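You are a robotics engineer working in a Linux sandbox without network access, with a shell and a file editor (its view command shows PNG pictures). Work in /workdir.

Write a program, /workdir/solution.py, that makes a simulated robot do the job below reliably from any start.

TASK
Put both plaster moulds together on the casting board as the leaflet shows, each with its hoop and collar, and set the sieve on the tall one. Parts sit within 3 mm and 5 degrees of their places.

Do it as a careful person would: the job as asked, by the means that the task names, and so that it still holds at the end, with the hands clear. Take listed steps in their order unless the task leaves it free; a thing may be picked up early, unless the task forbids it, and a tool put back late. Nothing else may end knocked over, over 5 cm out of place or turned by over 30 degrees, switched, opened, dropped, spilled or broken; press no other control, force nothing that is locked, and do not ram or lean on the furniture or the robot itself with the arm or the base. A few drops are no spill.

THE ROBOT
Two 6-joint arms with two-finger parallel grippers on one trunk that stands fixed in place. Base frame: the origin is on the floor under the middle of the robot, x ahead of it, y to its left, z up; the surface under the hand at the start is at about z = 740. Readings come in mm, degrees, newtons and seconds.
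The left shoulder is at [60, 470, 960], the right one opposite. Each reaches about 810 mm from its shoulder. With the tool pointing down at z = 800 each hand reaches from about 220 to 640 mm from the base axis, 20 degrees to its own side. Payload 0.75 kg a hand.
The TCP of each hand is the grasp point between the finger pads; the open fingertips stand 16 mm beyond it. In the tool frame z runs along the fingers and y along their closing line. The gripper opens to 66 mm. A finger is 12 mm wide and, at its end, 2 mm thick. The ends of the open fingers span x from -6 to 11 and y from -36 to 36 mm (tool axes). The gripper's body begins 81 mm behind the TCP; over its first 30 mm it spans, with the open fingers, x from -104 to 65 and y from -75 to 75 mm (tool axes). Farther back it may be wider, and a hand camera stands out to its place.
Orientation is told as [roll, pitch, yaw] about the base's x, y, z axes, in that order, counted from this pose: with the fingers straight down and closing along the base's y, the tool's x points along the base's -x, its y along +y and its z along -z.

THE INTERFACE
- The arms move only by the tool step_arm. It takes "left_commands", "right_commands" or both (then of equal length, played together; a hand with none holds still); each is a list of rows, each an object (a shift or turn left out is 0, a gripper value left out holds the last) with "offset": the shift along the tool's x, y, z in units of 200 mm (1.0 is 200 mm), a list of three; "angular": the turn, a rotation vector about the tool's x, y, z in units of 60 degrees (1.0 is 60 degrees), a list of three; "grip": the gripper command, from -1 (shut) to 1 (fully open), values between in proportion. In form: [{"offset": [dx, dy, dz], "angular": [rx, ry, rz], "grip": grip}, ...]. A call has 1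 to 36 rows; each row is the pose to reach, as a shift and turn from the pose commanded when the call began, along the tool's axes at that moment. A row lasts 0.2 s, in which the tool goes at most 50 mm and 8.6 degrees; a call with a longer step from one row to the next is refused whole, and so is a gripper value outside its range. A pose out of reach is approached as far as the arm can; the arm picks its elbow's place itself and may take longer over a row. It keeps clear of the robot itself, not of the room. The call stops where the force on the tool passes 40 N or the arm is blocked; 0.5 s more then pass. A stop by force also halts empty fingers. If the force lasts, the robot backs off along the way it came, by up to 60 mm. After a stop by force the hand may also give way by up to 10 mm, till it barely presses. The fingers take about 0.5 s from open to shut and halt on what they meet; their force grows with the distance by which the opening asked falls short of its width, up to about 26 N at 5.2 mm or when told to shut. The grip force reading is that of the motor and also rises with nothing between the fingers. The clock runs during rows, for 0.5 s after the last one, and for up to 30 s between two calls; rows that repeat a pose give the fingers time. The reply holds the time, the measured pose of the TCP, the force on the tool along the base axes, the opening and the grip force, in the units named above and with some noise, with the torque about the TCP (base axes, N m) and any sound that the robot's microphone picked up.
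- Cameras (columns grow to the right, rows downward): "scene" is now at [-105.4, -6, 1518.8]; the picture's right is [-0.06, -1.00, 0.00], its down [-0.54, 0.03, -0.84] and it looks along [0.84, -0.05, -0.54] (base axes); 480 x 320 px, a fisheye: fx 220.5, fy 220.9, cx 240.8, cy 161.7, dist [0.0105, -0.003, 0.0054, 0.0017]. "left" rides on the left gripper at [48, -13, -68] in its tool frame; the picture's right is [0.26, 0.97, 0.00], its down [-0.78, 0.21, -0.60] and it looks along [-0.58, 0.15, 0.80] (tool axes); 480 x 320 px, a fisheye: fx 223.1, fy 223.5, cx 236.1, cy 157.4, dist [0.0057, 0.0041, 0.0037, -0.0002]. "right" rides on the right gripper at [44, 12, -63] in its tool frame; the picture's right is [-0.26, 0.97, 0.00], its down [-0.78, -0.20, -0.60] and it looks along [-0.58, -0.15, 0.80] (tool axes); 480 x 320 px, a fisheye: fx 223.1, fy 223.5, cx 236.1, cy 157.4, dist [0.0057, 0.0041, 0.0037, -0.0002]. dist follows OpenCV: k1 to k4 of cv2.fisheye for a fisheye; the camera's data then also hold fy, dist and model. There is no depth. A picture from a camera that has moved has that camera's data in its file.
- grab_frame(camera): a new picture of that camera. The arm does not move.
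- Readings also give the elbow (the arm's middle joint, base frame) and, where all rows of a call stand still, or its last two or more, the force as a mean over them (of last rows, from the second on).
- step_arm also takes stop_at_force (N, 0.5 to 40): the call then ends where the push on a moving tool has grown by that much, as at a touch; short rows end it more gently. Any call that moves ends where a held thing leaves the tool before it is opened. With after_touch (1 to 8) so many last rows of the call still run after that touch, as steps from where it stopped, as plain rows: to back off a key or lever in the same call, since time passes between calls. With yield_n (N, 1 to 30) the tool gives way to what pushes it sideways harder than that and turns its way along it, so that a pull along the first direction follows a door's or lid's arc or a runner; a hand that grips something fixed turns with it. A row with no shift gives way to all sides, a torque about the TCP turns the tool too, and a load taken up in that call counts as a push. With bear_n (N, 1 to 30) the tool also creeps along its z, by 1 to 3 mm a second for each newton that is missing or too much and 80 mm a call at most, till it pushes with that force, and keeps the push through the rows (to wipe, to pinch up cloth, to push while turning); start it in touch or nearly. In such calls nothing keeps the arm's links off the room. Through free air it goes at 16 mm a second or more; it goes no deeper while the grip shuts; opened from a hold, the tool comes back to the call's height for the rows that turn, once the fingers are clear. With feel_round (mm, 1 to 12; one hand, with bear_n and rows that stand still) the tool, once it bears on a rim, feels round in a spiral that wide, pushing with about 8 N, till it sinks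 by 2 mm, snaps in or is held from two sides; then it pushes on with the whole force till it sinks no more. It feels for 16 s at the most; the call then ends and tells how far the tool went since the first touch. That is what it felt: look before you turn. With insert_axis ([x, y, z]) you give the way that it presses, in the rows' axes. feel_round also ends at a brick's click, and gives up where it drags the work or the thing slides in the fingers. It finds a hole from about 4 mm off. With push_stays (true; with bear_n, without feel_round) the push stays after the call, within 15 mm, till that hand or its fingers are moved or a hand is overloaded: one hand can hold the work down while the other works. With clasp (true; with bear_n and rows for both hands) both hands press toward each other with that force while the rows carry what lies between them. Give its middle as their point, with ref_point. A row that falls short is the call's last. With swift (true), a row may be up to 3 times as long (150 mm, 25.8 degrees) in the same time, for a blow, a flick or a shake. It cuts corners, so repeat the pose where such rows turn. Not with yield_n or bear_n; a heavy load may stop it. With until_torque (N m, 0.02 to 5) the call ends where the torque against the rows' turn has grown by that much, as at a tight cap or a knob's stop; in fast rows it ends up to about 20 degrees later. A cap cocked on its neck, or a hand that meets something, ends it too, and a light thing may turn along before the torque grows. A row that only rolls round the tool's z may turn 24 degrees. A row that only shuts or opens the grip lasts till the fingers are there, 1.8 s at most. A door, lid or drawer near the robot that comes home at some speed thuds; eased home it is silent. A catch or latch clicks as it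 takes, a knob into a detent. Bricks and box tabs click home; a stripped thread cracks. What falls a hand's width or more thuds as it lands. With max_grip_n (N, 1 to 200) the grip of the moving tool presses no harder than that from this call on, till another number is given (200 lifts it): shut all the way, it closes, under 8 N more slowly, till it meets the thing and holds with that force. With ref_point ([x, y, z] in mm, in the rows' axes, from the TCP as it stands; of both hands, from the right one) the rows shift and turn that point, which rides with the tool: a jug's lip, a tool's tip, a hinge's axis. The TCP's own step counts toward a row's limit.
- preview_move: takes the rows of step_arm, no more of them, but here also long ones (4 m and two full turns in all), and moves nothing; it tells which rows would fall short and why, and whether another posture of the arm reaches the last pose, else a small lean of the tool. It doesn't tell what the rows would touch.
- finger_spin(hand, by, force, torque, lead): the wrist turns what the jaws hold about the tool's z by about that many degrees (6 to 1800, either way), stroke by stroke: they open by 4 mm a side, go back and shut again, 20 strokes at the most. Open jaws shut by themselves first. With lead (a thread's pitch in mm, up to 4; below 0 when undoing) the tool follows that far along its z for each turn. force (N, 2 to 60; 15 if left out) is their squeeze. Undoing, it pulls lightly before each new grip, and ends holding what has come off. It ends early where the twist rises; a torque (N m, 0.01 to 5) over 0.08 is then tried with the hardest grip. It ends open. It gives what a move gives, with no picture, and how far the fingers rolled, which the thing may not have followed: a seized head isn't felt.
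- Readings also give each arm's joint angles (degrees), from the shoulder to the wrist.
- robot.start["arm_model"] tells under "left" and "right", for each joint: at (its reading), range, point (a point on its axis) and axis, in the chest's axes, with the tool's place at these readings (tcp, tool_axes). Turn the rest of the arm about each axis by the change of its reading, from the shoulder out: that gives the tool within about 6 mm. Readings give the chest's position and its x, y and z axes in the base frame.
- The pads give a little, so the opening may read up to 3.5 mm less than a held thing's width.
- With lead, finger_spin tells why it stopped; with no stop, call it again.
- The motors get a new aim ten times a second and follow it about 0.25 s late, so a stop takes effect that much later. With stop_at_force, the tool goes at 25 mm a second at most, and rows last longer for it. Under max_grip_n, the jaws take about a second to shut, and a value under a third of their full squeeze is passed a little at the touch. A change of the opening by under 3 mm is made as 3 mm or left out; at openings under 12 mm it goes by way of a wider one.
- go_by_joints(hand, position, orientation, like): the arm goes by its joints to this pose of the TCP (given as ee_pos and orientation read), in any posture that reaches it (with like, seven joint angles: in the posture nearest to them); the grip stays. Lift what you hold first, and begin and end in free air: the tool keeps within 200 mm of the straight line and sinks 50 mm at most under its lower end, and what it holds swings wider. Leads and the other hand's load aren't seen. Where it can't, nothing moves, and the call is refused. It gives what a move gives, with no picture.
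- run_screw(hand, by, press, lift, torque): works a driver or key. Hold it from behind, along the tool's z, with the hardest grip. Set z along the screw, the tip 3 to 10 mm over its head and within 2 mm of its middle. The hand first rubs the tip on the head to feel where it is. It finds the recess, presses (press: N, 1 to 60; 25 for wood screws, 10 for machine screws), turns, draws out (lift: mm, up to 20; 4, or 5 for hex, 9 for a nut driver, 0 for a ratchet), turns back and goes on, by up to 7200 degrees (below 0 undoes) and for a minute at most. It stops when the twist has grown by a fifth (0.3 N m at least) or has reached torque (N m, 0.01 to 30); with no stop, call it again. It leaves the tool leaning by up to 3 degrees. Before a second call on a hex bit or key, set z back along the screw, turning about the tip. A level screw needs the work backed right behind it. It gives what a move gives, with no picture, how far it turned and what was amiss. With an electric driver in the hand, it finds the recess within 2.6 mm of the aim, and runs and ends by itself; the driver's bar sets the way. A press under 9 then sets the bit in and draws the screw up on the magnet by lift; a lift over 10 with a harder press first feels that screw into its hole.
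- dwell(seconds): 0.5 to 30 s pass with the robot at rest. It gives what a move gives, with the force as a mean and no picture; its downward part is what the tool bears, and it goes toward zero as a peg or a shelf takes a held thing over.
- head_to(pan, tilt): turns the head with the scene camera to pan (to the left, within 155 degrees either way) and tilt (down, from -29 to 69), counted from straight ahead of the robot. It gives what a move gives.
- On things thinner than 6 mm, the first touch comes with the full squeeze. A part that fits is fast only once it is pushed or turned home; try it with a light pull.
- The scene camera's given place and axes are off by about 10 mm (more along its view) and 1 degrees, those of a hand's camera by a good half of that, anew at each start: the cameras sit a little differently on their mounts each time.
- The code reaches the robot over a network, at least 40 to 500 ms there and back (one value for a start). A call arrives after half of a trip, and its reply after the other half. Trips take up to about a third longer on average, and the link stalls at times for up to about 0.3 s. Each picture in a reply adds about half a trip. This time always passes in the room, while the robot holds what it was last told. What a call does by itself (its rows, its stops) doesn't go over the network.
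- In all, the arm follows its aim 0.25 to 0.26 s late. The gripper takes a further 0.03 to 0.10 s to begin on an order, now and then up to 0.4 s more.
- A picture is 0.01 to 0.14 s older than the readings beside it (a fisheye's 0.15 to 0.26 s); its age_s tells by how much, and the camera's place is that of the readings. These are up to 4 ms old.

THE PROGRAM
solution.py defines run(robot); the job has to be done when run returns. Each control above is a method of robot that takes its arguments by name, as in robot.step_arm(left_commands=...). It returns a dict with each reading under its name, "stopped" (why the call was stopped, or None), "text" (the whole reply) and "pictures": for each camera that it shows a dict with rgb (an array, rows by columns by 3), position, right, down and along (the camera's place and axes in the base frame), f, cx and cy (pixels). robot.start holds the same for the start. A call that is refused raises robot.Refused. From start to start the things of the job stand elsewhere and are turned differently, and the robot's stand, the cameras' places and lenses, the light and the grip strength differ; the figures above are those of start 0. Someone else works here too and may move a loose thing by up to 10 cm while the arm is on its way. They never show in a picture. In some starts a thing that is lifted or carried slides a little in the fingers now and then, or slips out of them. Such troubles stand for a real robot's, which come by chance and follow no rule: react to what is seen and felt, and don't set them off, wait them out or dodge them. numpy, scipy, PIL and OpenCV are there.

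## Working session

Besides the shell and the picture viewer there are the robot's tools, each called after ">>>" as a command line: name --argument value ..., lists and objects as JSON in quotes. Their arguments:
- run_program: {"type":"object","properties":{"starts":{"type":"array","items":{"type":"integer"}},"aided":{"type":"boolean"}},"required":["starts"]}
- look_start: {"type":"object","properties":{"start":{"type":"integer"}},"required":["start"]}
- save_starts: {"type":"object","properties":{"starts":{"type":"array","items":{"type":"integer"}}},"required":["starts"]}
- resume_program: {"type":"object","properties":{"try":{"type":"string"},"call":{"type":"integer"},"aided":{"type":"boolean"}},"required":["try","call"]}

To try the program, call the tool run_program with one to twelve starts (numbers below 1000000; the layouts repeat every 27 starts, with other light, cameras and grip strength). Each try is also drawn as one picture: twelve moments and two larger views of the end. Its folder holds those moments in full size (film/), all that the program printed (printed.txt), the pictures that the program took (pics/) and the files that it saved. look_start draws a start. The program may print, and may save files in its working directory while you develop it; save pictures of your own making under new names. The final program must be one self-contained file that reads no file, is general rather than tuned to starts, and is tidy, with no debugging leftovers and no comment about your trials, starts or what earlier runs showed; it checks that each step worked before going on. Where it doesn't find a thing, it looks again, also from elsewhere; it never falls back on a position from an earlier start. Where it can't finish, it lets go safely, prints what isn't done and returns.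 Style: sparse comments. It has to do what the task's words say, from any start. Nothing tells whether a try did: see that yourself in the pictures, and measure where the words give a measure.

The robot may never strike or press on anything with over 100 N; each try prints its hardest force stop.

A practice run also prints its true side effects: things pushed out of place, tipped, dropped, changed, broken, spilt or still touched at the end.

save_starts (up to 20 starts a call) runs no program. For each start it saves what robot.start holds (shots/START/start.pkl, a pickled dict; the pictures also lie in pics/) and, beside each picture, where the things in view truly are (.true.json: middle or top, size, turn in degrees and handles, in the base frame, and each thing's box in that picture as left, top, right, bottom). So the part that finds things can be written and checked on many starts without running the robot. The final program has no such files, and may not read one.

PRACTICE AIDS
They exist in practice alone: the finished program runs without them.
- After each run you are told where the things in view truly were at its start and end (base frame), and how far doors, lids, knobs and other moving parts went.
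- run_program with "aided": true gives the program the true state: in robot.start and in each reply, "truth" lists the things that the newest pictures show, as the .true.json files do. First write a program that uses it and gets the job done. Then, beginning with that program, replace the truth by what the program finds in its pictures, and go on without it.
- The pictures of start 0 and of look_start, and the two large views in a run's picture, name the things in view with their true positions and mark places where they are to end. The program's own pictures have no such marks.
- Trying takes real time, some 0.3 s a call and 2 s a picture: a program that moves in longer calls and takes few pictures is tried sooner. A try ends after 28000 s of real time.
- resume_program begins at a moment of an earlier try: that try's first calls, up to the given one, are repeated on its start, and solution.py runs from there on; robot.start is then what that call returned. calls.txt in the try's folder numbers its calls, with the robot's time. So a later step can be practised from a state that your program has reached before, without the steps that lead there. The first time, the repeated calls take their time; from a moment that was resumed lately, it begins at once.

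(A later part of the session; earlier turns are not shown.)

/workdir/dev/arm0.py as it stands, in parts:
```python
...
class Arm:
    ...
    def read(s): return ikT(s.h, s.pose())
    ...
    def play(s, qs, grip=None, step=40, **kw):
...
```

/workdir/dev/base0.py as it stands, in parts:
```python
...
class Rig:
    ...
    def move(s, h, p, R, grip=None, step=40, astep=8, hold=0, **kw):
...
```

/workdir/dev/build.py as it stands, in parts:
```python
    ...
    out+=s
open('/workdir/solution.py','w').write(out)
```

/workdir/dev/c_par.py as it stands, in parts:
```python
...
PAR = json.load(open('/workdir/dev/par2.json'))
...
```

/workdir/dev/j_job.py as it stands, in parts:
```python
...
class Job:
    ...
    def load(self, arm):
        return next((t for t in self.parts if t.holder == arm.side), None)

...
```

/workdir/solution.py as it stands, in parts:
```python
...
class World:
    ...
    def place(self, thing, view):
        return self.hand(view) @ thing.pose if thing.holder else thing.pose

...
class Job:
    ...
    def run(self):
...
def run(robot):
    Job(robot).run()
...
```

```bash
cd /workdir/dev; cat i_arm.py; cat z_dev.py summ.py seg.sh show.py t21.py
```

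```text
from h_moves import *


# -------------------------------------------------------------------- arms

PARK = np.array([0., -15, 115, 0, 80, 0])
ELBOW_SET = 11.31
SLACK = np.array([.04, .1, .06, .08, .08, .2])
LEARNING = np.array([.25, .5, .25, .25, .25, .25])
FAST, SLOW, CREEP = 30, 8, 4


class Trouble(Exception):
    """A step didn't work; what was under way has to be planned anew."""


def slopes_of(function, q):
    return np.array([(function(q + .01 * e) - function(q)) * 100 for e in np.eye(6)]).T


def read_joints(reply, side):
    """The joint readings in this model's terms, sharpened by the finer reading of the tool's place."""
    r, back, sign = reply[side + '_joint angles'], inv(read_pose(reply, side)), 1 if side == 'right' else -1
    q = np.array([sign * r[0], r[1] + ELBOW_SET, r[3] - ELBOW_SET, sign * r[4], r[5], sign * r[6]])

    def misfit(joints):
        return np.r_[untwist(back @ forward(side, joints)) * [.5, .5, .5, 1, 1, 1], joints - q]
    return q - np.linalg.lstsq(slopes_of(misfit, q), misfit(q), rcond=None)[0]


def row_length(A, B):
    x = untwist(inv(A) @ B)
    return max(np.linalg.norm(x[:3]), 5.5 * np.linalg.norm(x[3:]))


def eased(side, path, pace):
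    """The path's joint angles, row by row: at most pace mm apart, and closer at both ends."""
    dense = [path[0], *(q for a, b in zip(path, path[1:]) for q in np.linspace(a, b, int(abs(b - a).max() / 3) + 2)[1:])]
    steps = [max(row_length(forward(side, a), forward(side, b)), 4 * abs(b - a).max()) for a, b in zip(dense, dense[1:])]
    done = np.r_[0, np.cumsum(steps) + 1e-9]
    for n in itertools.count(2):
        speeds = np.minimum(pace, np.minimum(2 * 2.0 ** np.arange(n).clip(0, 9), 1.5 * 1.7 ** np.arange(n).clip(0, 9)[::-1]))
        if speeds.sum() >= done[-1]:
            marks = np.r_[0, np.cumsum(speeds)] * done[-1] / speeds.sum()
            return np.array([np.interp(marks, done, column) for column in np.transpose(dense)]).T


class Arm:
    """Drives an arm by joint angles, allowing for the friction and sag that keep each joint short of its command."""

    def __init__(self, robot, world, side):
        self.robot, self.world, self.side = robot, world, side
        self.mount = inv(read_pose(robot.start, side)) @ camera_pose(robot.start['pictures'][side])
        self.learnt, self.play, self.way = np.zeros((2, 6)), np.zeros(6), np.ones(6)
        self.note(robot.start)
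        self.command, self.synced = self.joints - self.lag(self.joints, 0), False
        self.resync()

    def note(self, reply):
        self.readings = list(reply[self.side + '_joint angles'])
        self.joints, self.width = read_joints(reply, self.side), reply[self.side + '_grip_width']

    @property
    def tool(self):
        return self.world.tool(self.side, self.joints + self.play)

    def lag(self, q, way):
        """Reading minus command where the joints come to rest from moving that way."""
        reach = UPPER * np.sin(np.radians(q[1])) + FORE * np.sin(np.radians(q[1] + q[2]))
        rising = np.array([-.17, .0016 * reach - .5, -.12, -.25, -.25, -.25]) + self.learnt[0]
        falling = np.array([.17, .0052 * reach, .7, .25, .25, .25]) + self.learnt[1]
        return (rising + falling) / 2 + way * (rising - falling) / 2

    def aim(self, command):
        """Sets the joints' command outright: finer than rows, but for free air only."""
        T = forward(self.side, command)
        angles = Rotation.from_matrix((T @ DOWN)[:3, :3]).as_euler('xyz', degrees=True)
        try:
            reply = self.robot.go_by_joints(hand=self.side, position=T[:3, 3].tolist(), orientation=angles.tolist(), like=self.readings)
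        except self.robot.Refused as refusal:
            raise Trouble(f'the {self.side} arm cannot go there') from refusal
        self.note(reply)
        self.command, self.synced = command, not reply['stopped']
        if reply['stopped']:
            raise Trouble(f"the {self.side} arm was stopped ({reply['stopped']})")

    def resync(self):
        """Rows count from the pose last commanded; a short move upward by the joints makes that pose known."""
        self.aim(self.joints - [0, 3, 0, 0, 0, 0])

    def learn(self, q, driven):
        self.learnt[(self.way < 0).astype(int), range(6)] += np.clip(self.joints - q, -1, 1) * driven * LEARNING

    def nudge(self, step, free=True):
        moved = abs(step) > SLACK
        self.way, q = np.where(moved, np.sign(step), self.way), self.joints + step
        self.aim(np.where(moved, q - self.lag(q, self.way), self.command))
        self.learn(q, moved * free)

    def glide(self, T):
        """A short move in which all joints start together: those that turn back take up their slack first."""
        q = self.world.joints_for(self.side, T) - self.play
        if np.isnan(q).any():
            raise Trouble('out of reach')
        turns = (q - self.joints) * self.way < -SLACK
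        if turns.any():
            self.aim(np.where(turns, self.joints - self.lag(self.joints, -.8 * self.way), self.command))
        self.nudge(q - self.joints, free=False)

    def call(self, rows, **options):
        reply = self.robot.step_arm(**{self.side + '_commands': rows}, **options)
        self.note(reply)
        if reply['stopped'] or 'out of reach' in reply['text'] or 'would meet' in reply['text']:
            self.synced = 'commanded pose is now the measured' in reply['text']
            self.command = self.joints if self.synced else self.joints - self.lag(self.joints, 0)
            raise Trouble(f"the {self.side} arm was stopped ({reply['stopped'] or 'short of its aim'})")

    def send(self, commands, **options):
        rows, last = [], self.command
        for q in commands:
            n = int(row_length(forward(self.side, last), forward(self.side, q)) / 42) + 1
            rows, last = rows + list(np.linspace(last, q, n + 1)[1:]), q
        while rows:
            back = inv(forward(self.side, self.command))
            twists = (untwist(back @ forward(self.side, q)) for q in rows[:36])
            twists = list(itertools.takewhile(lambda x: np.linalg.norm(x[3:]) < 165, twists))
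            self.call([dict(offset=(x[:3] / 200).tolist(), angular=(x[3:] / 60).tolist()) for x in twists], **options)
            self.command, rows = rows[len(twists) - 1], rows[len(twists):]

    def follow(self, path, pace, free=True, **options):
        """Goes along a path of joint angles that begins about where the arm is; in free air it learns the lag."""
        path = eased(self.side, path, pace)
        path += np.outer(np.linspace(1, 0, len(path)), self.joints - path[0])
        at, command, commands, driven = self.joints, self.command, [], np.zeros(6, bool)
        for k, q in enumerate(path):
            ahead = path[min(k + 2, len(path) - 1)] - at
            turns = (ahead * self.way < -SLACK) & ((q - at) * self.way < SLACK / 4)
            self.way = np.where(turns, -self.way, self.way)
            moves = turns | (ahead * self.way > SLACK * ~driven)
            at = np.where(moves & ((q - at) * self.way > 0), q, at)
            command, driven = np.where(moves, at - self.lag(at, self.way), command), driven | moves
            commands.append(command)
        self.send(commands, **options)
        self.learn(at, driven * free)

    def line(self, T, pace=SLOW, **options):
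        x = untwist(inv(self.tool) @ T)
        steps = np.linspace(0, 1, int(np.linalg.norm(x[:3]) / 5) + 2)
        path = np.array([self.world.joints_for(self.side, self.tool @ twist(x * s)) for s in steps]) - self.play
        if np.isnan(path).any() or abs(np.diff(path, axis=0)).max() > 30:
            raise Trouble('out of reach')
        self.follow(path, pace, **options)

    def miss(self, T, point, q=None):
        """How a point of the tool has to shift, and the tool to turn, to get to T (base axes)."""
        A = self.world.tool(self.side, (self.joints if q is None else q) + self.play)
        return np.r_[apply(T, point) - apply(A, point), untwist(T @ inv(A))[3:]]

    def settle(self, T, point=(0, 0, 0), tolerance=.9, height=4):
        """Brings a point of the tool over its place: the smaller the miss, the fewer of the stiff big joints are moved."""
        for _ in range(6):
            miss = self.miss(T, point)
            aside, tilt = np.hypot(*miss[:2]), np.hypot(*miss[3:5])
            if abs(miss[2]) > height or aside > 8:
                used = [0, 1, 2, 3, 4, 5]
            elif aside > 3 or tilt > 1.5:
                used = [0, 2, 3, 4, 5]
            elif aside > tolerance or abs(miss[5]) > tolerance:
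                used = [3, 4, 5]
            else:
                return
            weights, step = np.array([1, 1, 1 if 1 in used else .1, .7, .7, 1]), np.zeros(6)
            J = slopes_of(lambda q: self.miss(T, point, q), self.joints)[:, used] * weights[:, None]
            step[used] = -np.linalg.solve(J.T @ J + .02 * np.eye(len(used)), J.T @ (miss * weights))
            self.nudge(step)

    def relax(self):
        """Takes the push off whatever the hand touches."""
        self.send([self.joints - self.lag(self.joints, 0)])

    def grip(self, *widths):
        self.call([{'grip': float(width) / 33 - 1} for width in widths for _ in range(2)])

    def close(self, width):
        """Shuts the jaws on something that wide, in small steps lest it tip."""
        self.grip(*np.arange(min(width + 5, self.width - 3), max(width - 5, 0), -3.1), 0)
from j_job import *
import pickle, traceback
np.set_printoptions(suppress=True, linewidth=220, precision=1)
LOG = []; T0 = time.time(); DEV = dict(truth=[], n=0, t=0, calls=0)
def say(*a): print(f"[{DEV['calls']} {DEV['t']:.0f}s]", *a, flush=True)
class Rec:
    def __init__(s, r): s.r = r; s.start = r.start; s.Refused = r.Refused
    def __getattr__(s, name):
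        f = getattr(s.r, name)
        def g(**kw):
            rep = f(**kw); DEV['calls'] += 1; DEV['t'] = rep.get('time', DEV['t'])
            if rep.get('truth'): DEV['truth'] = rep['truth']
            tx = rep.get('text', '')
            if rep.get('stopped') or 'sound' in tx or 'out of reach' in tx or 'would meet' in tx: say('TEXT', name, rep.get('stopped'), [l for l in tx.split('\n') if not l.startswith(('left_', 'right_', 'chest', 'head', 'time'))])
            LOG.append((name, kw, dict(rep))); return rep
        return g
def overlay(w, v, label, s=2):
    im = cv2.resize(v.rgb.astype(np.uint8), None, fx=s, fy=s, interpolation=cv2.INTER_CUBIC)
    for t in w.things:
        if t.known and t.holder in (None, v.name) and t.kind != 'fingers':
            m = w.match(v, t, 2); uv = m.spots - m.offsets[:, None] * m.normals
            for u in (uv + .5) * s - .5: cv2.circle(im, (int(round(u[0] * 8)), int(round(u[1] * 8))), 7, (255, 0, 255) if t.holder else (0, 255, 0), -1, cv2.LINE_AA, 3)
    im = np.ascontiguousarray(im if v.name == 'scene' else im[::-1, ::-1]); cv2.putText(im, label, (3, 18), 0, .7, (255, 255, 0), 2); return im
def truth_of(t, W):
    c = [(np.linalg.norm(np.array(x['centre']) - apply(W, t.shape.middle)), i) for i, x in enumerate(DEV['truth']) if KIND.get(x['name']) == t.kind]
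    return DEV['truth'][min(c)[1]] if c else None
def wrapm(cls, name):
    def deco(f):
        old = getattr(cls, name); setattr(cls, name, lambda self, *a, **k: f(old, self, *a, **k))
    return deco
@wrapm(Job, 'look')
def _(old, job, arm, *a, **k):
    w = job.world; before = {t: t.pose for t in job.parts if t.known}
    r = old(job, arm, *a, **k); DEV['n'] += 1
    s = ' '.join(f'{t.kind[:2]}{"*" if t.holder else ""}:{q:.2f}' for t, q in r.items())
    say(f'look{DEV["n"]}', s, 'play', np.array2string(arm.play, precision=2))
    for t in before:
        if t.known:
            d = untwist(inv(before[t] @ shift(*t.shape.middle)) @ t.pose @ shift(*t.shape.middle))
            if t.holder or abs(d).max() > .8: say('     moved', t.kind, d)
    cv2.imwrite(f'v{DEV["n"]:03d}.jpg', overlay(w, job.view, str(DEV['n']))[..., ::-1]); return r
@wrapm(Arm, 'follow')
def _(old, arm, path, pace, *a, **k):
    q0 = arm.joints; old(arm, path, pace, *a, **k); T = arm.world.tool(arm.side, path[-1] + arm.play)
    if DEV.get('verbose'): say('   follow', pace, 'dq', np.array2string(path[-1] - q0, precision=2), 'err', np.array2string(arm.joints - path[-1], precision=2), 'miss', arm.miss(T, (0, 0, 0))[:3])
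@wrapm(Arm, 'settle')
def _(old, arm, T, point=(0, 0, 0), *a, **k):
    m = arm.miss(T, point); c = DEV['calls']; old(arm, T, point, *a, **k); say('  settle', m, '->', arm.miss(T, point), DEV['calls'] - c)
@wrapm(Job, 'pick')
def _(old, job, move, *a, **k):
    say('PICK', move.thing.kind, move.side, 'at', apply(move.thing.pose, move.thing.shape.middle), 'lean %.0f w %.1f cost %.1f' % (np.degrees(np.arccos(-move.grasp.pose[2, 2])), move.grasp.width, move.cost), 'to', move.goal[:3, 3], f'real {time.time()-T0:.0f}')
    old(job, move, *a, **k); say('  width', job.arms[move.side].width, 'inhand-nominal', untwist(move.thing.pose @ move.grasp.pose))
@wrapm(Job, 'put')
def _(old, job, move, goal, *a, **k):
    old(job, move, goal, *a, **k); t = move.thing; x = truth_of(t, t.pose)
    say('  PUT', t.kind, 'error', untwist(inv(goal()) @ t.pose), 'est', apply(t.pose, t.shape.middle), 'truth', x and (x['centre'], x['yaw'], x['tilt']))
@wrapm(Job, 'survey')
def _(old, job):
    old(job); say('survey', f'real {time.time()-T0:.0f}', 'board', untwist(job.world.board.pose), [(t.kind, float(round(getattr(t, 'merit', 0), 2))) for t in job.parts])
    for h in SIDES: say(job.world.state[job.world.slots[h]])
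def run(robot):
    try: Job(Rec(robot)).run()
    except Exception: say(traceback.format_exc()[-500:])
    pickle.dump(dict(start=robot.start, log=LOG), open('log.pkl', 'wb')); say(f'end real {time.time()-T0:.0f}')
@wrapm(Job, 'search')
def _(old, job):
    lost = [t for t in job.parts if not t.known]; old(job); say('SEARCH', [(t.kind, t.known and apply(t.pose, t.shape.middle).round()) for t in lost])
@wrapm(Job, 'seat')
def _(old, job, arm, *a):
    r = old(job, arm, *a); say('  SEAT', r, job.seated, 'J', arm.joints); return r
import sys,glob,re
for d in sorted(glob.glob(f'/workdir/runs/{sys.argv[1]}*')):
    L=open(d+'/printed.txt').read().split('\n'); print('==',d.split('/')[-1]); line=''
    for l in L:
        m=re.match(r'\[(\d+) (\d+)s\]\s*(.*)',l)
        if not m:
            if l.strip(' .'): line+=' <<'+l.strip()[:90]+'>>'
            continue
        c,t,x=m.groups()
        if x.startswith('PICK'): w=x.split(); line+=f' |{c}:{w[1][:2]}{w[2][0].upper()}'+re.search(r'lean (\d+)',x).group(1)
        elif x.startswith('SEAT False'): line+=' x'
        elif x.startswith('PUT'):
            e=[float(a) for a in re.search(r'error \[(.*?)\]',x).group(1).split()]; tl=re.search(r', (\d+)\)$',x)
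            if max(map(abs,e))>1.8 or tl and int(tl.group(1))>1: line+=f' E{e} tilt{tl and tl.group(1)}'
        elif x.startswith('SEARCH'): line+=' '+re.sub(r'array|[\s\']','',x)
        elif x.startswith('TEXT'): line+=' '+x[:110]
        elif x.startswith('end'): line+=f' END {t}s '+x[4:]
        elif x.startswith(('Traceback','"','File')) or 'Error' in x: line+=' '+x[:80]
    print(line)
awk -v a="$2" -v b="$3" '{n=substr($1,2)+0} /^\[/{p=(n>=a&&n<=b)} p' /workdir/runs/$1/printed.txt | cut -c1-${4:-150} | sed 's/ play \[.*//'
import sys,cv2,numpy as np,glob
ims=[]; A=sys.argv[1:]; n=sum('_' not in a or '.' in a for a in A)
for a in A:
    if '_' in a and '.' not in a: run=glob.glob(f'/workdir/runs/{a}*')[0]; continue
    im=cv2.imread(f'{run}/v{int(a):03d}.jpg' if a.isdigit() else sorted(glob.glob(f'{run}/film/*'))[int(a[1:])] if a[0]=='f' else f'{run}/{a}')
    ims.append(cv2.resize(im,(690,460) if n<5 else (540,360),interpolation=cv2.INTER_AREA))
n=2 if len(ims)<5 else 3
while len(ims)%n and len(ims)>1: ims.append(ims[0]*0)
cv2.imwrite('/workdir/tmp/a.png',np.vstack([np.hstack(ims[i:i+n]) for i in range(0,len(ims),n)]))
from off import *
from h_moves import *
from multiprocessing import Pool
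def world_of(n):
    s=pickle.load(open(f'../shots/{n}/start.pkl','rb')); TT={}
    for c in ('scene','left','right'):
        for t in json.load(open(f'../shots/{n}/pics/000_{c}.true.json'))['things']:
            if t['name'] in KIND: TT[tuple(t['centre'])]=t
    truth=[(KIND[t['name']],true_pose(t)) for t in TT.values()]
    w=World(['board']+[k for k,_ in truth]); v=View('scene',s['pictures']['scene']); b=w.board
    W=w.search([v],b,[planar(500,0,TABLE,0)],lattice((130,4),(160,4),(0,1)))
    b.put(planar(round((W[0,3]-25)/50)*50+25,round(W[1,3]/50)*50,TABLE,0),STANDING)
    for t,(k,T) in zip(w.things[1:],truth): t.put(T,STANDING)
    bx,by=b.pose[:2,3]; X,Y=GROUND[...,0]-bx,GROUND[...,1]-by
    w.clutter=ndimage.distance_transform_edt(~((X>205)&(abs(Y)<215)|(Y>690)|(Y<-660)))*CELL
    w.field=cv2.convexHull(np.vstack([apply(t.pose,t.shape.points)[:,:2] for t in w.standing()]).astype(np.float32))
    return w
DEBUG=0
def desc(w,m):
    T=m.goal@m.grasp.pose; return f'{m.side[0]}{np.degrees(np.arccos(-T[2,2])):.0f}/{m.cost:.1f}'+(lambda a:f'!{a:.0f}' if a<27 else '')(w.joints_for(m.side,shift(0,0,19)@T)[2])
def job(n):
    w=world_of(n); t0=time.time(); s=f'{n:2d} {w.board.pose[:2,3]} {len(w.things)-1} '; used=set()
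    for step in leaflet():
        for p in step:
            if any(not u.thing for u in p.supports): s+=' SKIP'; continue
            cand=[t for t in w.things if t.kind==p.kind and t not in used]; G=p.goals(w)
            if not cand: s+=' none'; continue
            M=[m for m in (plan_move(w,t,t.pose,LIFT,G,p.entry) for t in cand) if m]; m=min(M,key=lambda m:m.cost,default=None); s+=' '+p.kind[:2]+':'
            if not m or m.cost>4.5:
                D=[d for d in (plan_detour(w,t,LIFT,G,p.entry) for t in [m.thing if m else cand[0]]) if d]
                if D and (not m or D[0].cost<m.cost):
                    d=D[0]; s+=f'[{m.cost if m else 99:.0f} via {d.side[0]}]'; d.thing.put(d.goal,STANDING); m=plan_move(w,d.thing,d.goal,LIFT,G,p.entry)
            if not m: s+='FAIL'; DEBUG and __import__('t22').why(w,cand[0],G,p.entry); m=Move('x',cand[0],None,None,G[0],0)
            else: s+=desc(w,m)
            m.thing.put(m.goal,STANDING); p.thing=m.thing; used.add(m.thing)
    return s+f' {time.time()-t0:.0f}s'
if __name__=='__main__':
    for s in Pool(2).imap(job,[int(a) for a in sys.argv[1:]]): print(s,flush=True)
```

```bash
cd /workdir/dev; cat j_job.py; python3 -c "
import c_par
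for k,v in c_par.PAR.items(): print(k,{a:round(b,1) for a,b in v.items()})"
```

```text
from i_arm import *


# ----------------------------------------------------------------- the job

# x, y, z, heading and lean of the left hand's views of the table; the right one's are mirrored.
SURVEY = [(440, 90, 975, 0, 0), (440, 190, 960, -90, 12), (500, 70, 960, -160, 22), (310, 100, 1000, 10, -5),
          (540, 170, 965, 15, 15), (330, 400, 985, 10, -10), (530, 420, 970, 0, 0), (480, 560, 975, -80, 0)]
IN_HAND = (2, 1, 2, 1.5, 3, 1.5)
SET_DOWN = (1.5, 1.5, 1.5, 1.2, 1.2, 1.5)


def viewpoint(side, x, y, z, heading, lean):
    bearing = np.degrees(np.arctan2(y - SHOULDER[side][1], x - SHOULDER[side][0]))
    return planar(x, y, z, bearing) @ turn('y', -lean) @ turn('z', heading - bearing) @ DOWN


class Job:
    def __init__(self, robot):
        self.robot, self.steps = robot, leaflet()
        self.places = [place for step in self.steps for place in step]
        self.world = World(['board', 'fingers', 'fingers', *(place.kind for place in self.places)])
        self.parts = self.world.things[3:]
        self.arms = {side: Arm(robot, self.world, side) for side in SIDES}

    # Seeing

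    def picture(self, name):
        reply = self.robot.dwell(seconds=1.0)
        for arm in self.arms.values():
            arm.note(reply)
        picture = self.robot.grab_frame(camera=name)['pictures'][name]
        view = View(name, picture, self.arms[name].mount, self.arms[name].width) if name in SIDES else View(name, picture)
        self.world.mask(view)
        return view

    def sweep(self):
        """Pictures of the whole table, from the head and from both hands."""
        views = [self.picture('scene')]
        for (side, arm), sign in zip(self.arms.items(), (1, -1)):
            arm.grip(66)
            for x, y, z, heading, lean in SURVEY:
                arm.follow([arm.joints, inverse(side, viewpoint(side, x, sign * y, z, sign * heading, lean))], FAST)
                views.append(self.picture(side))
            arm.follow([arm.joints, PARK], FAST)
        return views

    def survey(self):
        for arm in self.arms.values():
            arm.follow([arm.joints, PARK], FAST)
        self.robot.head_to(pan=0, tilt=50)
        views = self.sweep()
        self.calibrate(views)
        find(self.world, views)
        self.world.commit()
        self.world.clutter = clutter_distance(self.world, views)
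        self.world.field = cv2.convexHull(np.vstack([apply(t.pose, t.shape.points)[:, :2] for t in self.world.standing()]).astype(np.float32))

    def search(self):
        """Looks the table over again for what is missing."""
        for arm in self.arms.values():
            self.park(arm)
        views = self.sweep()
        find(self.world, views)
        self.world.commit()
        self.world.clutter = clutter_distance(self.world, views)

    def calibrate(self, views):
        """Finds the board, and by it and by the fingers how the arms and the cameras really sit."""
        world, board, scene = self.world, self.world.board, views[0]
        W = world.search([scene], board, [planar(500, 0, TABLE, yaw) for yaw in range(-12, 13, 4)], lattice((130, 4), (160, 4), (0, 1)))
        W, _ = world.refine([scene], board, W, (10, 10, 10, 1, 1, 5), (3, 2, 2))
        board.put(planar(W[0, 3], W[1, 3], TABLE, yaw_of(W)), (25, 25, .01, .01, .01, 3))
        seeming = {(scene, board): W}
        for fingers, side in zip(world.things[1:3], SIDES):
            own = [view for view in views if view.name == side][:5]
            fingers.put(np.eye(4), (.2, .1, .2, .02, .02, .02), side)
            offsets = lattice((16, 1.5), (16, 1.5), (42, 3)) @ world.camera(own[0])[:3, :3].T
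            W, _ = world.refine(own[:1], fingers, world.search(own[:1], fingers, [world.hand(own[0])], offsets), (5, 5, 5, 1, 1, 1))
            world.adjust({own[0]: [fingers]}, FINE, {(own[0], fingers): W})
            world.commit()
            for view in own:
                world.mask(view)
                W = world.search([view], board, [board.pose @ turn('z', yaw) for yaw in range(-12, 13, 3)], lattice((66, 3), (66, 3), (0, 1)))
                W, agreed = world.refine([view], board, W, (20, 20, 20, 4, 4, 4), (8, 7, 6, 5, 4, 3, 3, 2))
                if agreed > .55:
                    seeming[view, board] = W
        world.adjust({view: [board] for view, _ in seeming}, (2, 3, 2, 2), seeming)
        for view in views:
            world.mask(view)

    def refit_held(self, view, thing):
        """Finds the thing between the pads anew: it may have slid, or swung about their closing line."""
        world, hand = self.world, self.world.hand(view)
        offsets = lattice((4.5, 1.5), (0, 1), (6, 1.5)) @ hand[:3, :3].T
        starts = [hand @ thing.pose] + [world.search([view], thing, [hand @ turn('y', swing) @ thing.pose], offsets) for swing in range(-12, 13, 4)]
        fits = [world.refine([view], thing, W, IN_HAND, FINE, hand) for W in starts]
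        W, _ = max(fits, key=lambda fit: fit[1] + .03 * (fit is fits[0]))
        thing.put(inv(hand) @ W, IN_HAND, view.name)

    def refit_set(self, view, thing, goal):
        """Finds a thing that has just been let go: where the hand left it, where it belongs, or near there."""
        world, offsets = self.world, lattice((4.5, 1.5), (4.5, 1.5), (3, 3))
        starts = [goal, thing.pose] + [world.search([view], thing, [W], offsets) for W in (goal, thing.pose)]
        fits = [world.refine([view], thing, W, SET_DOWN, FINE) for W in starts]
        thing.put(max(fits, key=lambda fit: fit[1] + .03 * (fit is fits[0]))[0], SET_DOWN)

    def look(self, arm, reaches=FINE, released=None):
        """Brings the estimate up to date with a picture from this hand; tells how well each thing in it agrees."""
        world, view, held = self.world, self.picture(arm.side), self.load(arm)
        world.age()
        if held:
            self.refit_held(view, held)
        if released:
            self.refit_set(view, *released)
        things = [held] * bool(held) + in_sight(world, view, 380)
        world.adjust({view: things}, reaches)
        matches = {t: world.match(view, t, 2) for t in things}
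        agreement = {t: m.agreed / m.seen for t, m in matches.items() if m.seen > 25}
        if min(agreement.values(), default=1) < .25:
            world.revert()
            world.adjust({view: [t for t in things if agreement.get(t, 0) >= .25]}, reaches)
        world.commit()
        arm.play, self.view = view.play, view
        return agreement

    # Moving

    def load(self, arm):
        return next((t for t in self.parts if t.holder == arm.side), None)

    def travel(self, arm, T, descend=True):
        world, thing = self.world, self.load(arm)
        cloud = load_points(thing, thing.pose, arm.width) if thing else hand_points(min(round(arm.width), 66))
        legs = route(world, arm.side, arm.tool, T, cloud, others(world))
        if legs is None:
            raise Trouble('no clear way')
        for leg in legs[0] + legs[1] * descend:
            if abs(leg - leg[0]).max() > .3:
                arm.follow(leg, FAST if leg is legs[0][-1] else 14)

    def park(self, arm):
        if abs(arm.joints - PARK).max() > 5:
            self.travel(arm, self.world.tool(arm.side, PARK))

    def lookout(self, arm, T):
        """A pose from which the hand sees the surroundings of T."""
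        for distance in (110, 90, 70, 50):
            for U in (T @ shift(0, 0, -distance), shift(0, 0, distance) @ T):
                if strain(self.world.joints_for(arm.side, U)) < 8 and clearance(self.world, [U], hand_points(66), others(self.world))[0] > 14:
                    return U
        return None

    def expect(self, arm, thing, reaches=FINE):
        if self.look(arm, reaches).get(thing, 1) < .25:
            thing.known, thing.holder = False, None
            raise Trouble(f'the {thing.kind} is not where it was')

    def pick(self, move, lift):
        world, arm, thing, grasp = self.world, self.arms[move.side], move.thing, move.grasp
        opening = stance(world, arm.side, thing, thing.pose, grasp)[1]
        above = self.lookout(arm, thing.pose @ grasp.pose)
        if above is not None:
            self.travel(arm, above)
            arm.grip(opening)
            self.expect(arm, thing, WIDE)
        arm.grip(opening)
        self.travel(arm, thing.pose @ grasp.pose @ shift(0, 0, -grasp.back))
        self.expect(arm, thing)
        T = thing.pose @ grasp.pose
        arm.settle(T @ shift(0, 0, -grasp.back), tolerance=1.5)
        arm.line(shift(0, 0, 1) @ T)
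        arm.settle(T, tolerance=1.2, height=1.8)
        arm.close(grasp.width)
        if abs(arm.width - grasp.width + 1) > 4 or arm.width < 1:
            arm.grip(opening)
            arm.line(arm.tool @ shift(0, 0, -grasp.back))
            raise Trouble(f'the fingers missed the {thing.kind}')
        held = inv(arm.tool) @ thing.pose
        thing.put(shift(0, apply(inv(grasp.pose) @ inv(held), (0, 0, 0))[1], 0) @ held, IN_HAND, arm.side)
        arm.line(shift(0, 0, lift + 2) @ arm.tool)
        self.expect(arm, thing)

    def seat(self, arm, thing, hand, entry):
        """Lines the held thing up, lowers it and tells whether it went all the way; hand(rise) is the pose for that."""
        point = apply(thing.pose, thing.shape.middle * [1, 1, 0])
        self.expect(arm, thing)
        arm.glide(hand(entry))
        arm.settle(hand(entry), point)
        self.expect(arm, thing)
        arm.settle(hand(entry), point)
        for rise in [entry - 17, 0] if entry > 25 else [0]:
            arm.glide(shift(0, 0, arm.miss(hand(rise + 2.5), point)[2]) @ arm.tool)
            if not rise and arm.miss(hand(0), point)[2] < .5:
                arm.line(shift(0, 0, arm.miss(hand(-2), point)[2]) @ arm.tool, CREEP, free=False)
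            self.expect(arm, thing)
            self.seated = miss = arm.miss(hand(rise), apply(thing.pose, thing.shape.middle * [1, 1, 0]))
            if miss[2] < (-8 if rise else -3) or np.hypot(*miss[3:5]) > 4:
                return False
        return True

    def put(self, move, goal, entry):
        """Takes the held thing to goal(), seats it, lets go and looks at it."""
        world, arm, thing = self.world, self.arms[move.side], move.thing

        def hand(rise, outward=.7):
            return shift(0, 0, rise) @ goal() @ shift(outward * (thing.shape.span < 3), 0, 0) @ inv(thing.pose)
        self.travel(arm, hand(entry + 5, 5), descend=False)
        self.expect(arm, thing, WIDE)
        self.travel(arm, hand(entry + 5, 5))
        for _ in range(4):
            if self.seat(arm, thing, hand, entry):
                break
            arm.line(shift(0, 0, arm.miss(hand(entry + 3), (0, 0, 0))[2]) @ arm.tool, free=False)
        else:
            raise Trouble(f'the {thing.kind} does not go in')
        arm.relax()
        thing.put(arm.tool @ thing.pose, SET_DOWN)
        arm.grip(stance(world, arm.side, thing, move.goal, move.grasp)[1] or move.grasp.openings[0])
        above = self.lookout(arm, arm.tool)
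        arm.line(arm.tool @ shift(0, 0, -move.grasp.back))
        if above is not None:
            self.travel(arm, above)
            arm.grip(66)
        self.look(arm, released=(thing, goal()))

    def fill(self, place):
        world = self.world
        spare = [t for t in self.parts if t.kind == place.kind and t.known and all(t is not p.thing for p in self.places)]
        goals = place.goals(world)
        moves = [plan_move(world, t, t.pose, LIFT, goals, place.entry) for t in spare]
        move = min(filter(None, moves), key=lambda move: move.cost, default=None)
        if move is None or move.cost > 4.5:
            detour = plan_detour(world, move.thing if move else spare[0], LIFT, goals, place.entry)
            if detour and (not move or detour.cost < move.cost):
                self.park(self.arms[SIDES[detour.side == 'left']])
                self.pick(detour, LIFT)
                self.put(detour, lambda: detour.goal, LIFT)
                return
        if move is None:
            raise Trouble(f'found no way to bring the {place.label}')
        self.park(self.arms[SIDES[move.side == 'left']])
        k = next(k for k, goal in enumerate(goals) if goal is move.goal)
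        self.pick(move, LIFT)
        self.put(move, lambda: place.goals(world)[k], place.entry)
        place.thing = move.thing

    def recover(self):
        for arm in self.arms.values():
            if not arm.synced:
                arm.resync()
            thing = self.load(arm)
            if thing and arm.width < 1:
                thing.known, thing.holder = False, None
            elif thing:
                raise Trouble('still holding')
            above = self.lookout(arm, arm.tool)
            if above is not None and abs(arm.joints - PARK).max() > 5:
                arm.line(above, 14)

    def run(self):
        self.survey()
        troubles = 0
        for place in self.places:
            while place.thing is None and troubles < 5:
                try:
                    if not all(t.known for t in self.parts):
                        troubles += 1
                        self.search()
                    self.fill(place)
                except Trouble as trouble:
                    print(trouble)
                    troubles += 1
                    self.recover()
        for arm in self.arms.values():
            self.park(arm)


def run(robot):
    Job(robot).run()
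board {'a': 79.7, 'b': 154.7, 'H': 15, 'f': 0.0, 'w': 4.2, 'z0': 16.3, 'z1': 24, 'g': 2, 'yv': 70, 'ye': -80, 'v': 63.9, 'lv': 41.2, 'ex': 47.9, 'ey': 56.9, 'lx': 30, 'ly': 36.3}
vfoot {'a': 59.1, 'b': 59.1, 'H': 31.8, 'zs': 23.2, 'zf': 15.2, 'rb': 21.9, 'cb': 2.9, 'hb': 3.2, 'rr': 50.3, 'cr': 2.2, 'hr': 3.2, 'rw': 2.1, 'z0': 0.5}
efoot {'a': 52.1, 'b': 43.1, 'H': 31.8, 'zs': 23.3, 'zf': 15.4, 'rb': 13.8, 'cb': 2.8, 'hb': 3.3, 'rr': 37.1, 'cr': 2.2, 'hr': 3.1, 'rw': 1.4, 'z0': 0.5}
quarter {'rb': 22.3, 'R': 49, 'z0': 6.4, 'zs': 58, 'r': 44.4, 'zc': 93.6, 'rt': 41.5, 'H': 100, 'rc': 25.6, 'cc': 2.1, 'hc': 3.1, 'zb': 93, 'rn': 17.6, 'rm': 14, 'zn': 85.7, 'r0': 21.5, 'r1': 28.3, 'r2': 32.6, 'r3': 34.6, 'r4': 33.1, 'r5': 29.9, 'zk': 16.1, 'rm2': 16.9}
half {'rb': 14.5, 'R': 36.1, 'z0': 6.7, 'zs': 29.7, 'r': 32.5, 'zc': 53, 'rt': 29.7, 'H': 59.8, 'rc': 21.6, 'cc': 2.1, 'hc': 3, 'zb': 53, 'rn': 21.5, 'r0': 19.1, 'r1': 18.2, 'r2': 15.3, 'r3': 10.7, 'zk': 22.6, 'rk': 9.8}
rhoop {'ri': 45, 'ro': 48.3, 'H': 15.7, 'w': 5.6, 'L': 68.8, 'z0': 0.3, 'z1': 14.8, 'f': 0}
bhoop {'ri': 33, 'ro': 36.4, 'H': 15.7, 'w': 5.7, 'L': 56.8, 'z0': 0.3, 'z1': 14.8, 'f': 0}
vcollar {'ri': 15.9, 'rs': 25, 'zs': 6.4, 'R': 40.5, 'H': 30, 'hR': 2.2, 'cR': 0.9, 'rc': 25.4, 'cc': 0.0, 'hc': 4, 'zb': 23.1, 'rj': 17.6}
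ecollar {'ri': 17.1, 'rs': 21.2, 'zs': 5.9, 'R': 28.6, 'H': 23.7, 'hR': 2, 'cR': 1, 'rc': 20.5, 'cc': 1.5, 'hc': 3, 'zb': 16.7, 'rj': 18.9}
sieve {'rs': 23, 'zs': 6.1, 'R': 29.2, 'H': 33.8, 'ri': 25.7, 'zb': 8.6, 'rm': 20.4, 'zm': 7}
fingers {'x0': -1.4, 'y0': 32.6, 'x1': 8.7, 'y1': 32.8, 'z': 14.7, 'x2': -16.8, 'y2': 36.7, 'x3': 15.8, 'y3': 47.7}
```

```bash
cd /workdir/dev; ls ../runs | tr '\n' ' '; ls ../runs/023_start30 | head -8; du -sh ../runs; df -h /workdir | tail -1; python3 summ.py 023; python3 - <<'E'
import pickle
L=pickle.load(open('/workdir/runs/023_start30/log.pkl','rb'))
print(len(L['log']))
for n,k,r in L['log'][200:260]:
    if n=='grab_frame': print(r['truth'][0]); print([ (t['name']) for t in r['truth']]); break
E
```

```text
002_start1 004_start0 005_start0 006_start0 006_start1 007_start0 007_start10 007_start3 008_start0 009_start109 009_start110 009_start112 009_start113 009_start116 009_start118 009_start127 009_start128 010_start101 010_start112 010_start113 010_start127 011_start19 012_start19 013_start19 014_start19 014_start3 015_start19 015_start3 016_start19 017_start22 017_start23 017_start3 018_start3 019_start3 020_start23 020_start3 021_start3 022_start3 023_start30 023_start33 023_start34 023_start37 023_start38 023_start42 023_start46 023_start49 calls.txt
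film
film.png
log.pkl
pics
printed.txt
solution.py
v001.jpg
1.5G	../runs
/dev/vda        252G  3.9G   78G   5% /
== 023_start30
 |61:vfL20 |111:efR5 |150:haR15 |192:haR0 |228:quL25 |268:quL25 <<the quarter is not where it was>> SEARCH[(quarter,False)] |357:quL30 SEARCH[(quarter,False)] |459:quR25 SEARCH[(quarter,False)] Traceback (most recent call last): <<File "solution.py", line 1485, in run>> <<try: Job(Rec(robot)).run()>> <<~~~~~~~~~~~~~~~~~~~^^>> <<File "solution.py", line 1414, in run>> <<self.fill(place)>> <<~~~~~~~~~^^^^^^^>> <<File "solution.py", line 1378, in fill>> <<detour = plan_detour(world, move.thing if move else spare[0], LIFT, goals, place.entry)>> <<~~~~~^^^>> <<IndexError: list index out of range>> END 1120s real 902
== 023_start33
 SEARCH[(quarter,([443.,328.,793.]))] |117:vfL25 |165:efR10 |203:haR10 |242:haR5 |284:quL20 |329:quL20 E[1.5, -0.5, -2.0, 0.1, -0.4, -0.8] tilt0 |372:quL5 x x |455:quL5 |499:bhR10 |535:bhR5 |578:rhL5 x x x x <<the rhoop does not go in>> <<raise Trouble(f'the {thing.kind} does not go in')>> <<<run_path>.Trouble: the rhoop does not go in>> <<During handling of the above exception, another exception occurred:>> <<Traceback (most recent call last):>> <<File "solution.py", line 1485, in run>> <<try: Job(Rec(robot)).run()>> <<~~~~~~~~~~~~~~~~~~~^^>> <<File "solution.py", line 1418, in run>> <<self.recover()>> <<~~~~~~~~~~~~^^>> <<File "solution.py", line 1400, in recover>> <<raise Trouble('still holding')>> <<<run_path>.Trouble: still holding>> END 1167s real 932
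== 023_start34
 |61:vfL10 |100:efR10 |137:haR10 |176:haR10 |218:quL15 |258:quL15 |298:quL10 <<found no way to bring the vase quarter>> <<found no way to bring the vase quarter>> <<found no way to bring the vase quarter>> <<found no way to bring the vase quarter>> <<found no way to bring the vase quarter>> END 658s real 572
== 023_start37
 |61:vfL15 |104:efR5 |141:haR10 |179:haR10 |217:quL25 |257:quL15 TEXT step_arm stopped in row 8 (left hand): the held thing left the tool; the commanded pose is now the measur <<the left arm was stopped (stopped in row 8 (left hand): the held thing left the tool; the >> SEARCH[(quarter,False)] |331:quL10 SEARCH[(quarter,False)] <<found no way to bring the vase quarter>> SEARCH[(quarter,False)] |495:quL45 END 1106s real 814
== 023_start38
 |61:vfL20 <<the vfoot is not where it was>> SEARCH[(vfoot,([651.,240.,756.]))] |128:vfL25 |173:efR15 |219:haR20 |257:haR30 |298:haR15 |346:quL25 |384:quL25 |426:quL20 TEXT step_arm stopped in row 9 (left hand): the held thing left the tool; the commanded pose is now the measur <<the left arm was stopped (stopped in row 9 (left hand): the held thing left the tool; the >> SEARCH[(quarter,False)] |501:quL40 E[2.0, 2.4, -1.3, 0.2, -0.3, -0.3] tilt0 SEARCH[(quarter,False)] |603:quL20 x TEXT step_arm stopped in row 5 (left hand): the held thing left the tool; the commanded pose is now the measur <<the left arm was stopped (stopped in row 5 (left hand): the held thing left the tool; the >> END 1324s real 926
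== 023_start42
 SEARCH[(quarter,([383.,471.,793.]))] |117:vfL20 <<no clear way>> |117:vfL20 <<no clear way>> |117:vfL20 <<no clear way>> |117:vfL20 <<no clear way>> END 331s real 324
== 023_start46
 |61:vfL20 <<the vfoot is not where it was>> SEARCH[(vfoot,([550.,294.,756.]))] |128:vfL20 |170:efR10 |211:haR0 |250:haR5 |285:quL25 |322:quL30 |364:quL20 x x x E[0.4, 3.0, -0.8, 1.0, 0.2, -0.2] tilt0 |463:quL5 E[-3.1, -3.2, 1.7, -0.0, 0.2, 2.7] tilt0 |499:quL20 |550:bhR5 x x x x <<the bhoop does not go in>> <<raise Trouble(f'the {thing.kind} does not go in')>> <<<run_path>.Trouble: the bhoop does not go in>> <<During handling of the above exception, another exception occurred:>> <<Traceback (most recent call last):>> <<File "solution.py", line 1485, in run>> <<try: Job(Rec(robot)).run()>> <<~~~~~~~~~~~~~~~~~~~^^>> <<File "solution.py", line 1418, in run>> <<self.recover()>> <<~~~~~~~~~~~~^^>> <<File "solution.py", line 1400, in recover>> <<raise Trouble('still holding')>> <<<run_path>.Trouble: still holding>> END 1197s real 895
== 023_start49
 |61:vfL20 |103:efR10 |147:haR5 |184:haR20 |225:quL25 |266:quL25 x |328:quL15 |375:quL10 |416:bhR5 x x |478:rhL10 x |543:ecR5 |586:vcL20 |631:siR30 END 1168s real 924
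556
{'name': 'vase mould foot', 'centre': [475.0, 20.0, 772.0], 'size': [118.0, 118.0, 32.0], 'yaw': -90.0, 'tilt': 0, 'foot_top_z': [756.0, 788.0]}
['vase mould foot', 'vase mould quarter', 'vase mould quarter', 'vase mould quarter', 'vase mould quarter', 'red hoop', 'vase mould collar', 'yellow slip sieve', 'egg cup mould foot', 'egg cup mould half', 'egg cup mould half', 'blue hoop', 'egg cup mould collar']
```

```bash
cd /workdir/dev; cat > replay.py <<'E'
"""Replays a run with its own solution.py and dumps estimator events + planning snapshots."""
import sys,pickle,types,os,copy,numpy as np,io,contextlib
class End(BaseException): pass
def replay(name):
    d=f'/workdir/runs/{name}'; L=pickle.load(open(d+'/log.pkl','rb')); src=open(d+'/solution.py').read(); src=src[:src.index('import pickle, traceback')]
    M=types.ModuleType('old'); exec(compile(src,'old','exec'),M.__dict__)
    class R:
        start=L['start']; Refused=type('Refused',(Exception,),{}); k=0; truth=None
        def __getattr__(s,n):
            def f(**kw):
                if R.k>=len(L['log']): raise End
                nm,k0,rep=L['log'][R.k]
                if nm!=n: print(name,'DIVERGED at',R.k,nm,n); raise End
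                R.k+=1; R.truth=rep.get('truth') or R.truth; R.last=rep; return rep
            return f
    EV=[]
    def snap(job):
        w=job.world
        return dict(state=w.state.copy(),cov=w.cov.copy(),things=[(t.kind,t.known,t.holder,getattr(t,'anchor',None),getattr(t,'rest',None)) for t in w.things],clutter=w.clutter.astype(np.float32),field=w.field,
            arms={s:(a.joints.copy(),a.play.copy(),a.width) for s,a in job.arms.items()},placed=[p.thing and w.things.index(p.thing) for p in job.places])
    def hook(cls,n,f):
        old=getattr(cls,n); setattr(cls,n,lambda self,*a,**k:f(old,self,*a,**k))
    def survey(old,job): old(job); EV.append(('world',R.k,snap(job)))
    hook(M.Job,'survey',survey); hook(M.Job,'search',survey)
    def fill(old,job,place): EV.append(('fill',R.k,job.places.index(place),snap(job))); old(job,place)
    hook(M.Job,'fill',fill)
    def pick(old,job,move,lift):
        job.move=move; EV.append(('pick',R.k,move.side,job.world.things.index(move.thing),move.grasp.pose,move.grasp.width,move.goal)); old(job,move,lift)
    hook(M.Job,'pick',pick)
    def close(old,arm,width): old(arm,width); EV.append(('close',R.k,arm.side,arm.joints.copy(),arm.width))
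    hook(M.Arm,'close',close)
    def relax(old,arm): old(arm); EV.append(('relax',R.k,arm.side,arm.joints.copy()))
    hook(M.Arm,'relax',relax)
    def look(old,job,arm,reaches=M.FINE,released=None):
        r=old(job,arm,reaches,released); w=job.world; t=job.move.thing
        EV.append(('look',R.k,arm.side,R.last['pictures'][arm.side],arm.mount,arm.width,reaches,released and released[1],R.truth,w.place(t,job.view),sys._getframe(3).f_code.co_name+':'+str(sys._getframe(3).f_lineno)))
        return r
    hook(M.Job,'look',look)
    try:
        with contextlib.redirect_stdout(io.StringIO()) as o: M.Job(R()).run()
    except End: print(name,'end',o.getvalue()[-100:])
    except Exception as e: print(name,repr(e))
    pickle.dump(EV,open(d+'/events.pkl','wb')); print(name,len(EV),R.k,len(L['log']),flush=True)
if __name__=='__main__':
    from multiprocessing import Pool
    Pool(2).map(replay,sys.argv[1:],1)
E
export OMP_NUM_THREADS=1 OPENBLAS_NUM_THREADS=1; time python3 replay.py 023_start{30,33,34,37,38,42,46,49}
```

```text
023_start30 IndexError('list index out of range')
023_start30 98 556 556
023_start33 Trouble('still holding')
023_start33 152 662 662
023_start34 90 339 339
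023_start37 95 536 536
023_start38 119 649 649
023_start42 10 117 117
023_start46 Trouble('still holding')
023_start46 141 626 626
023_start49 172 673 673
real	6m12.892s
user	11m56.106s
sys	0m6.263s
```

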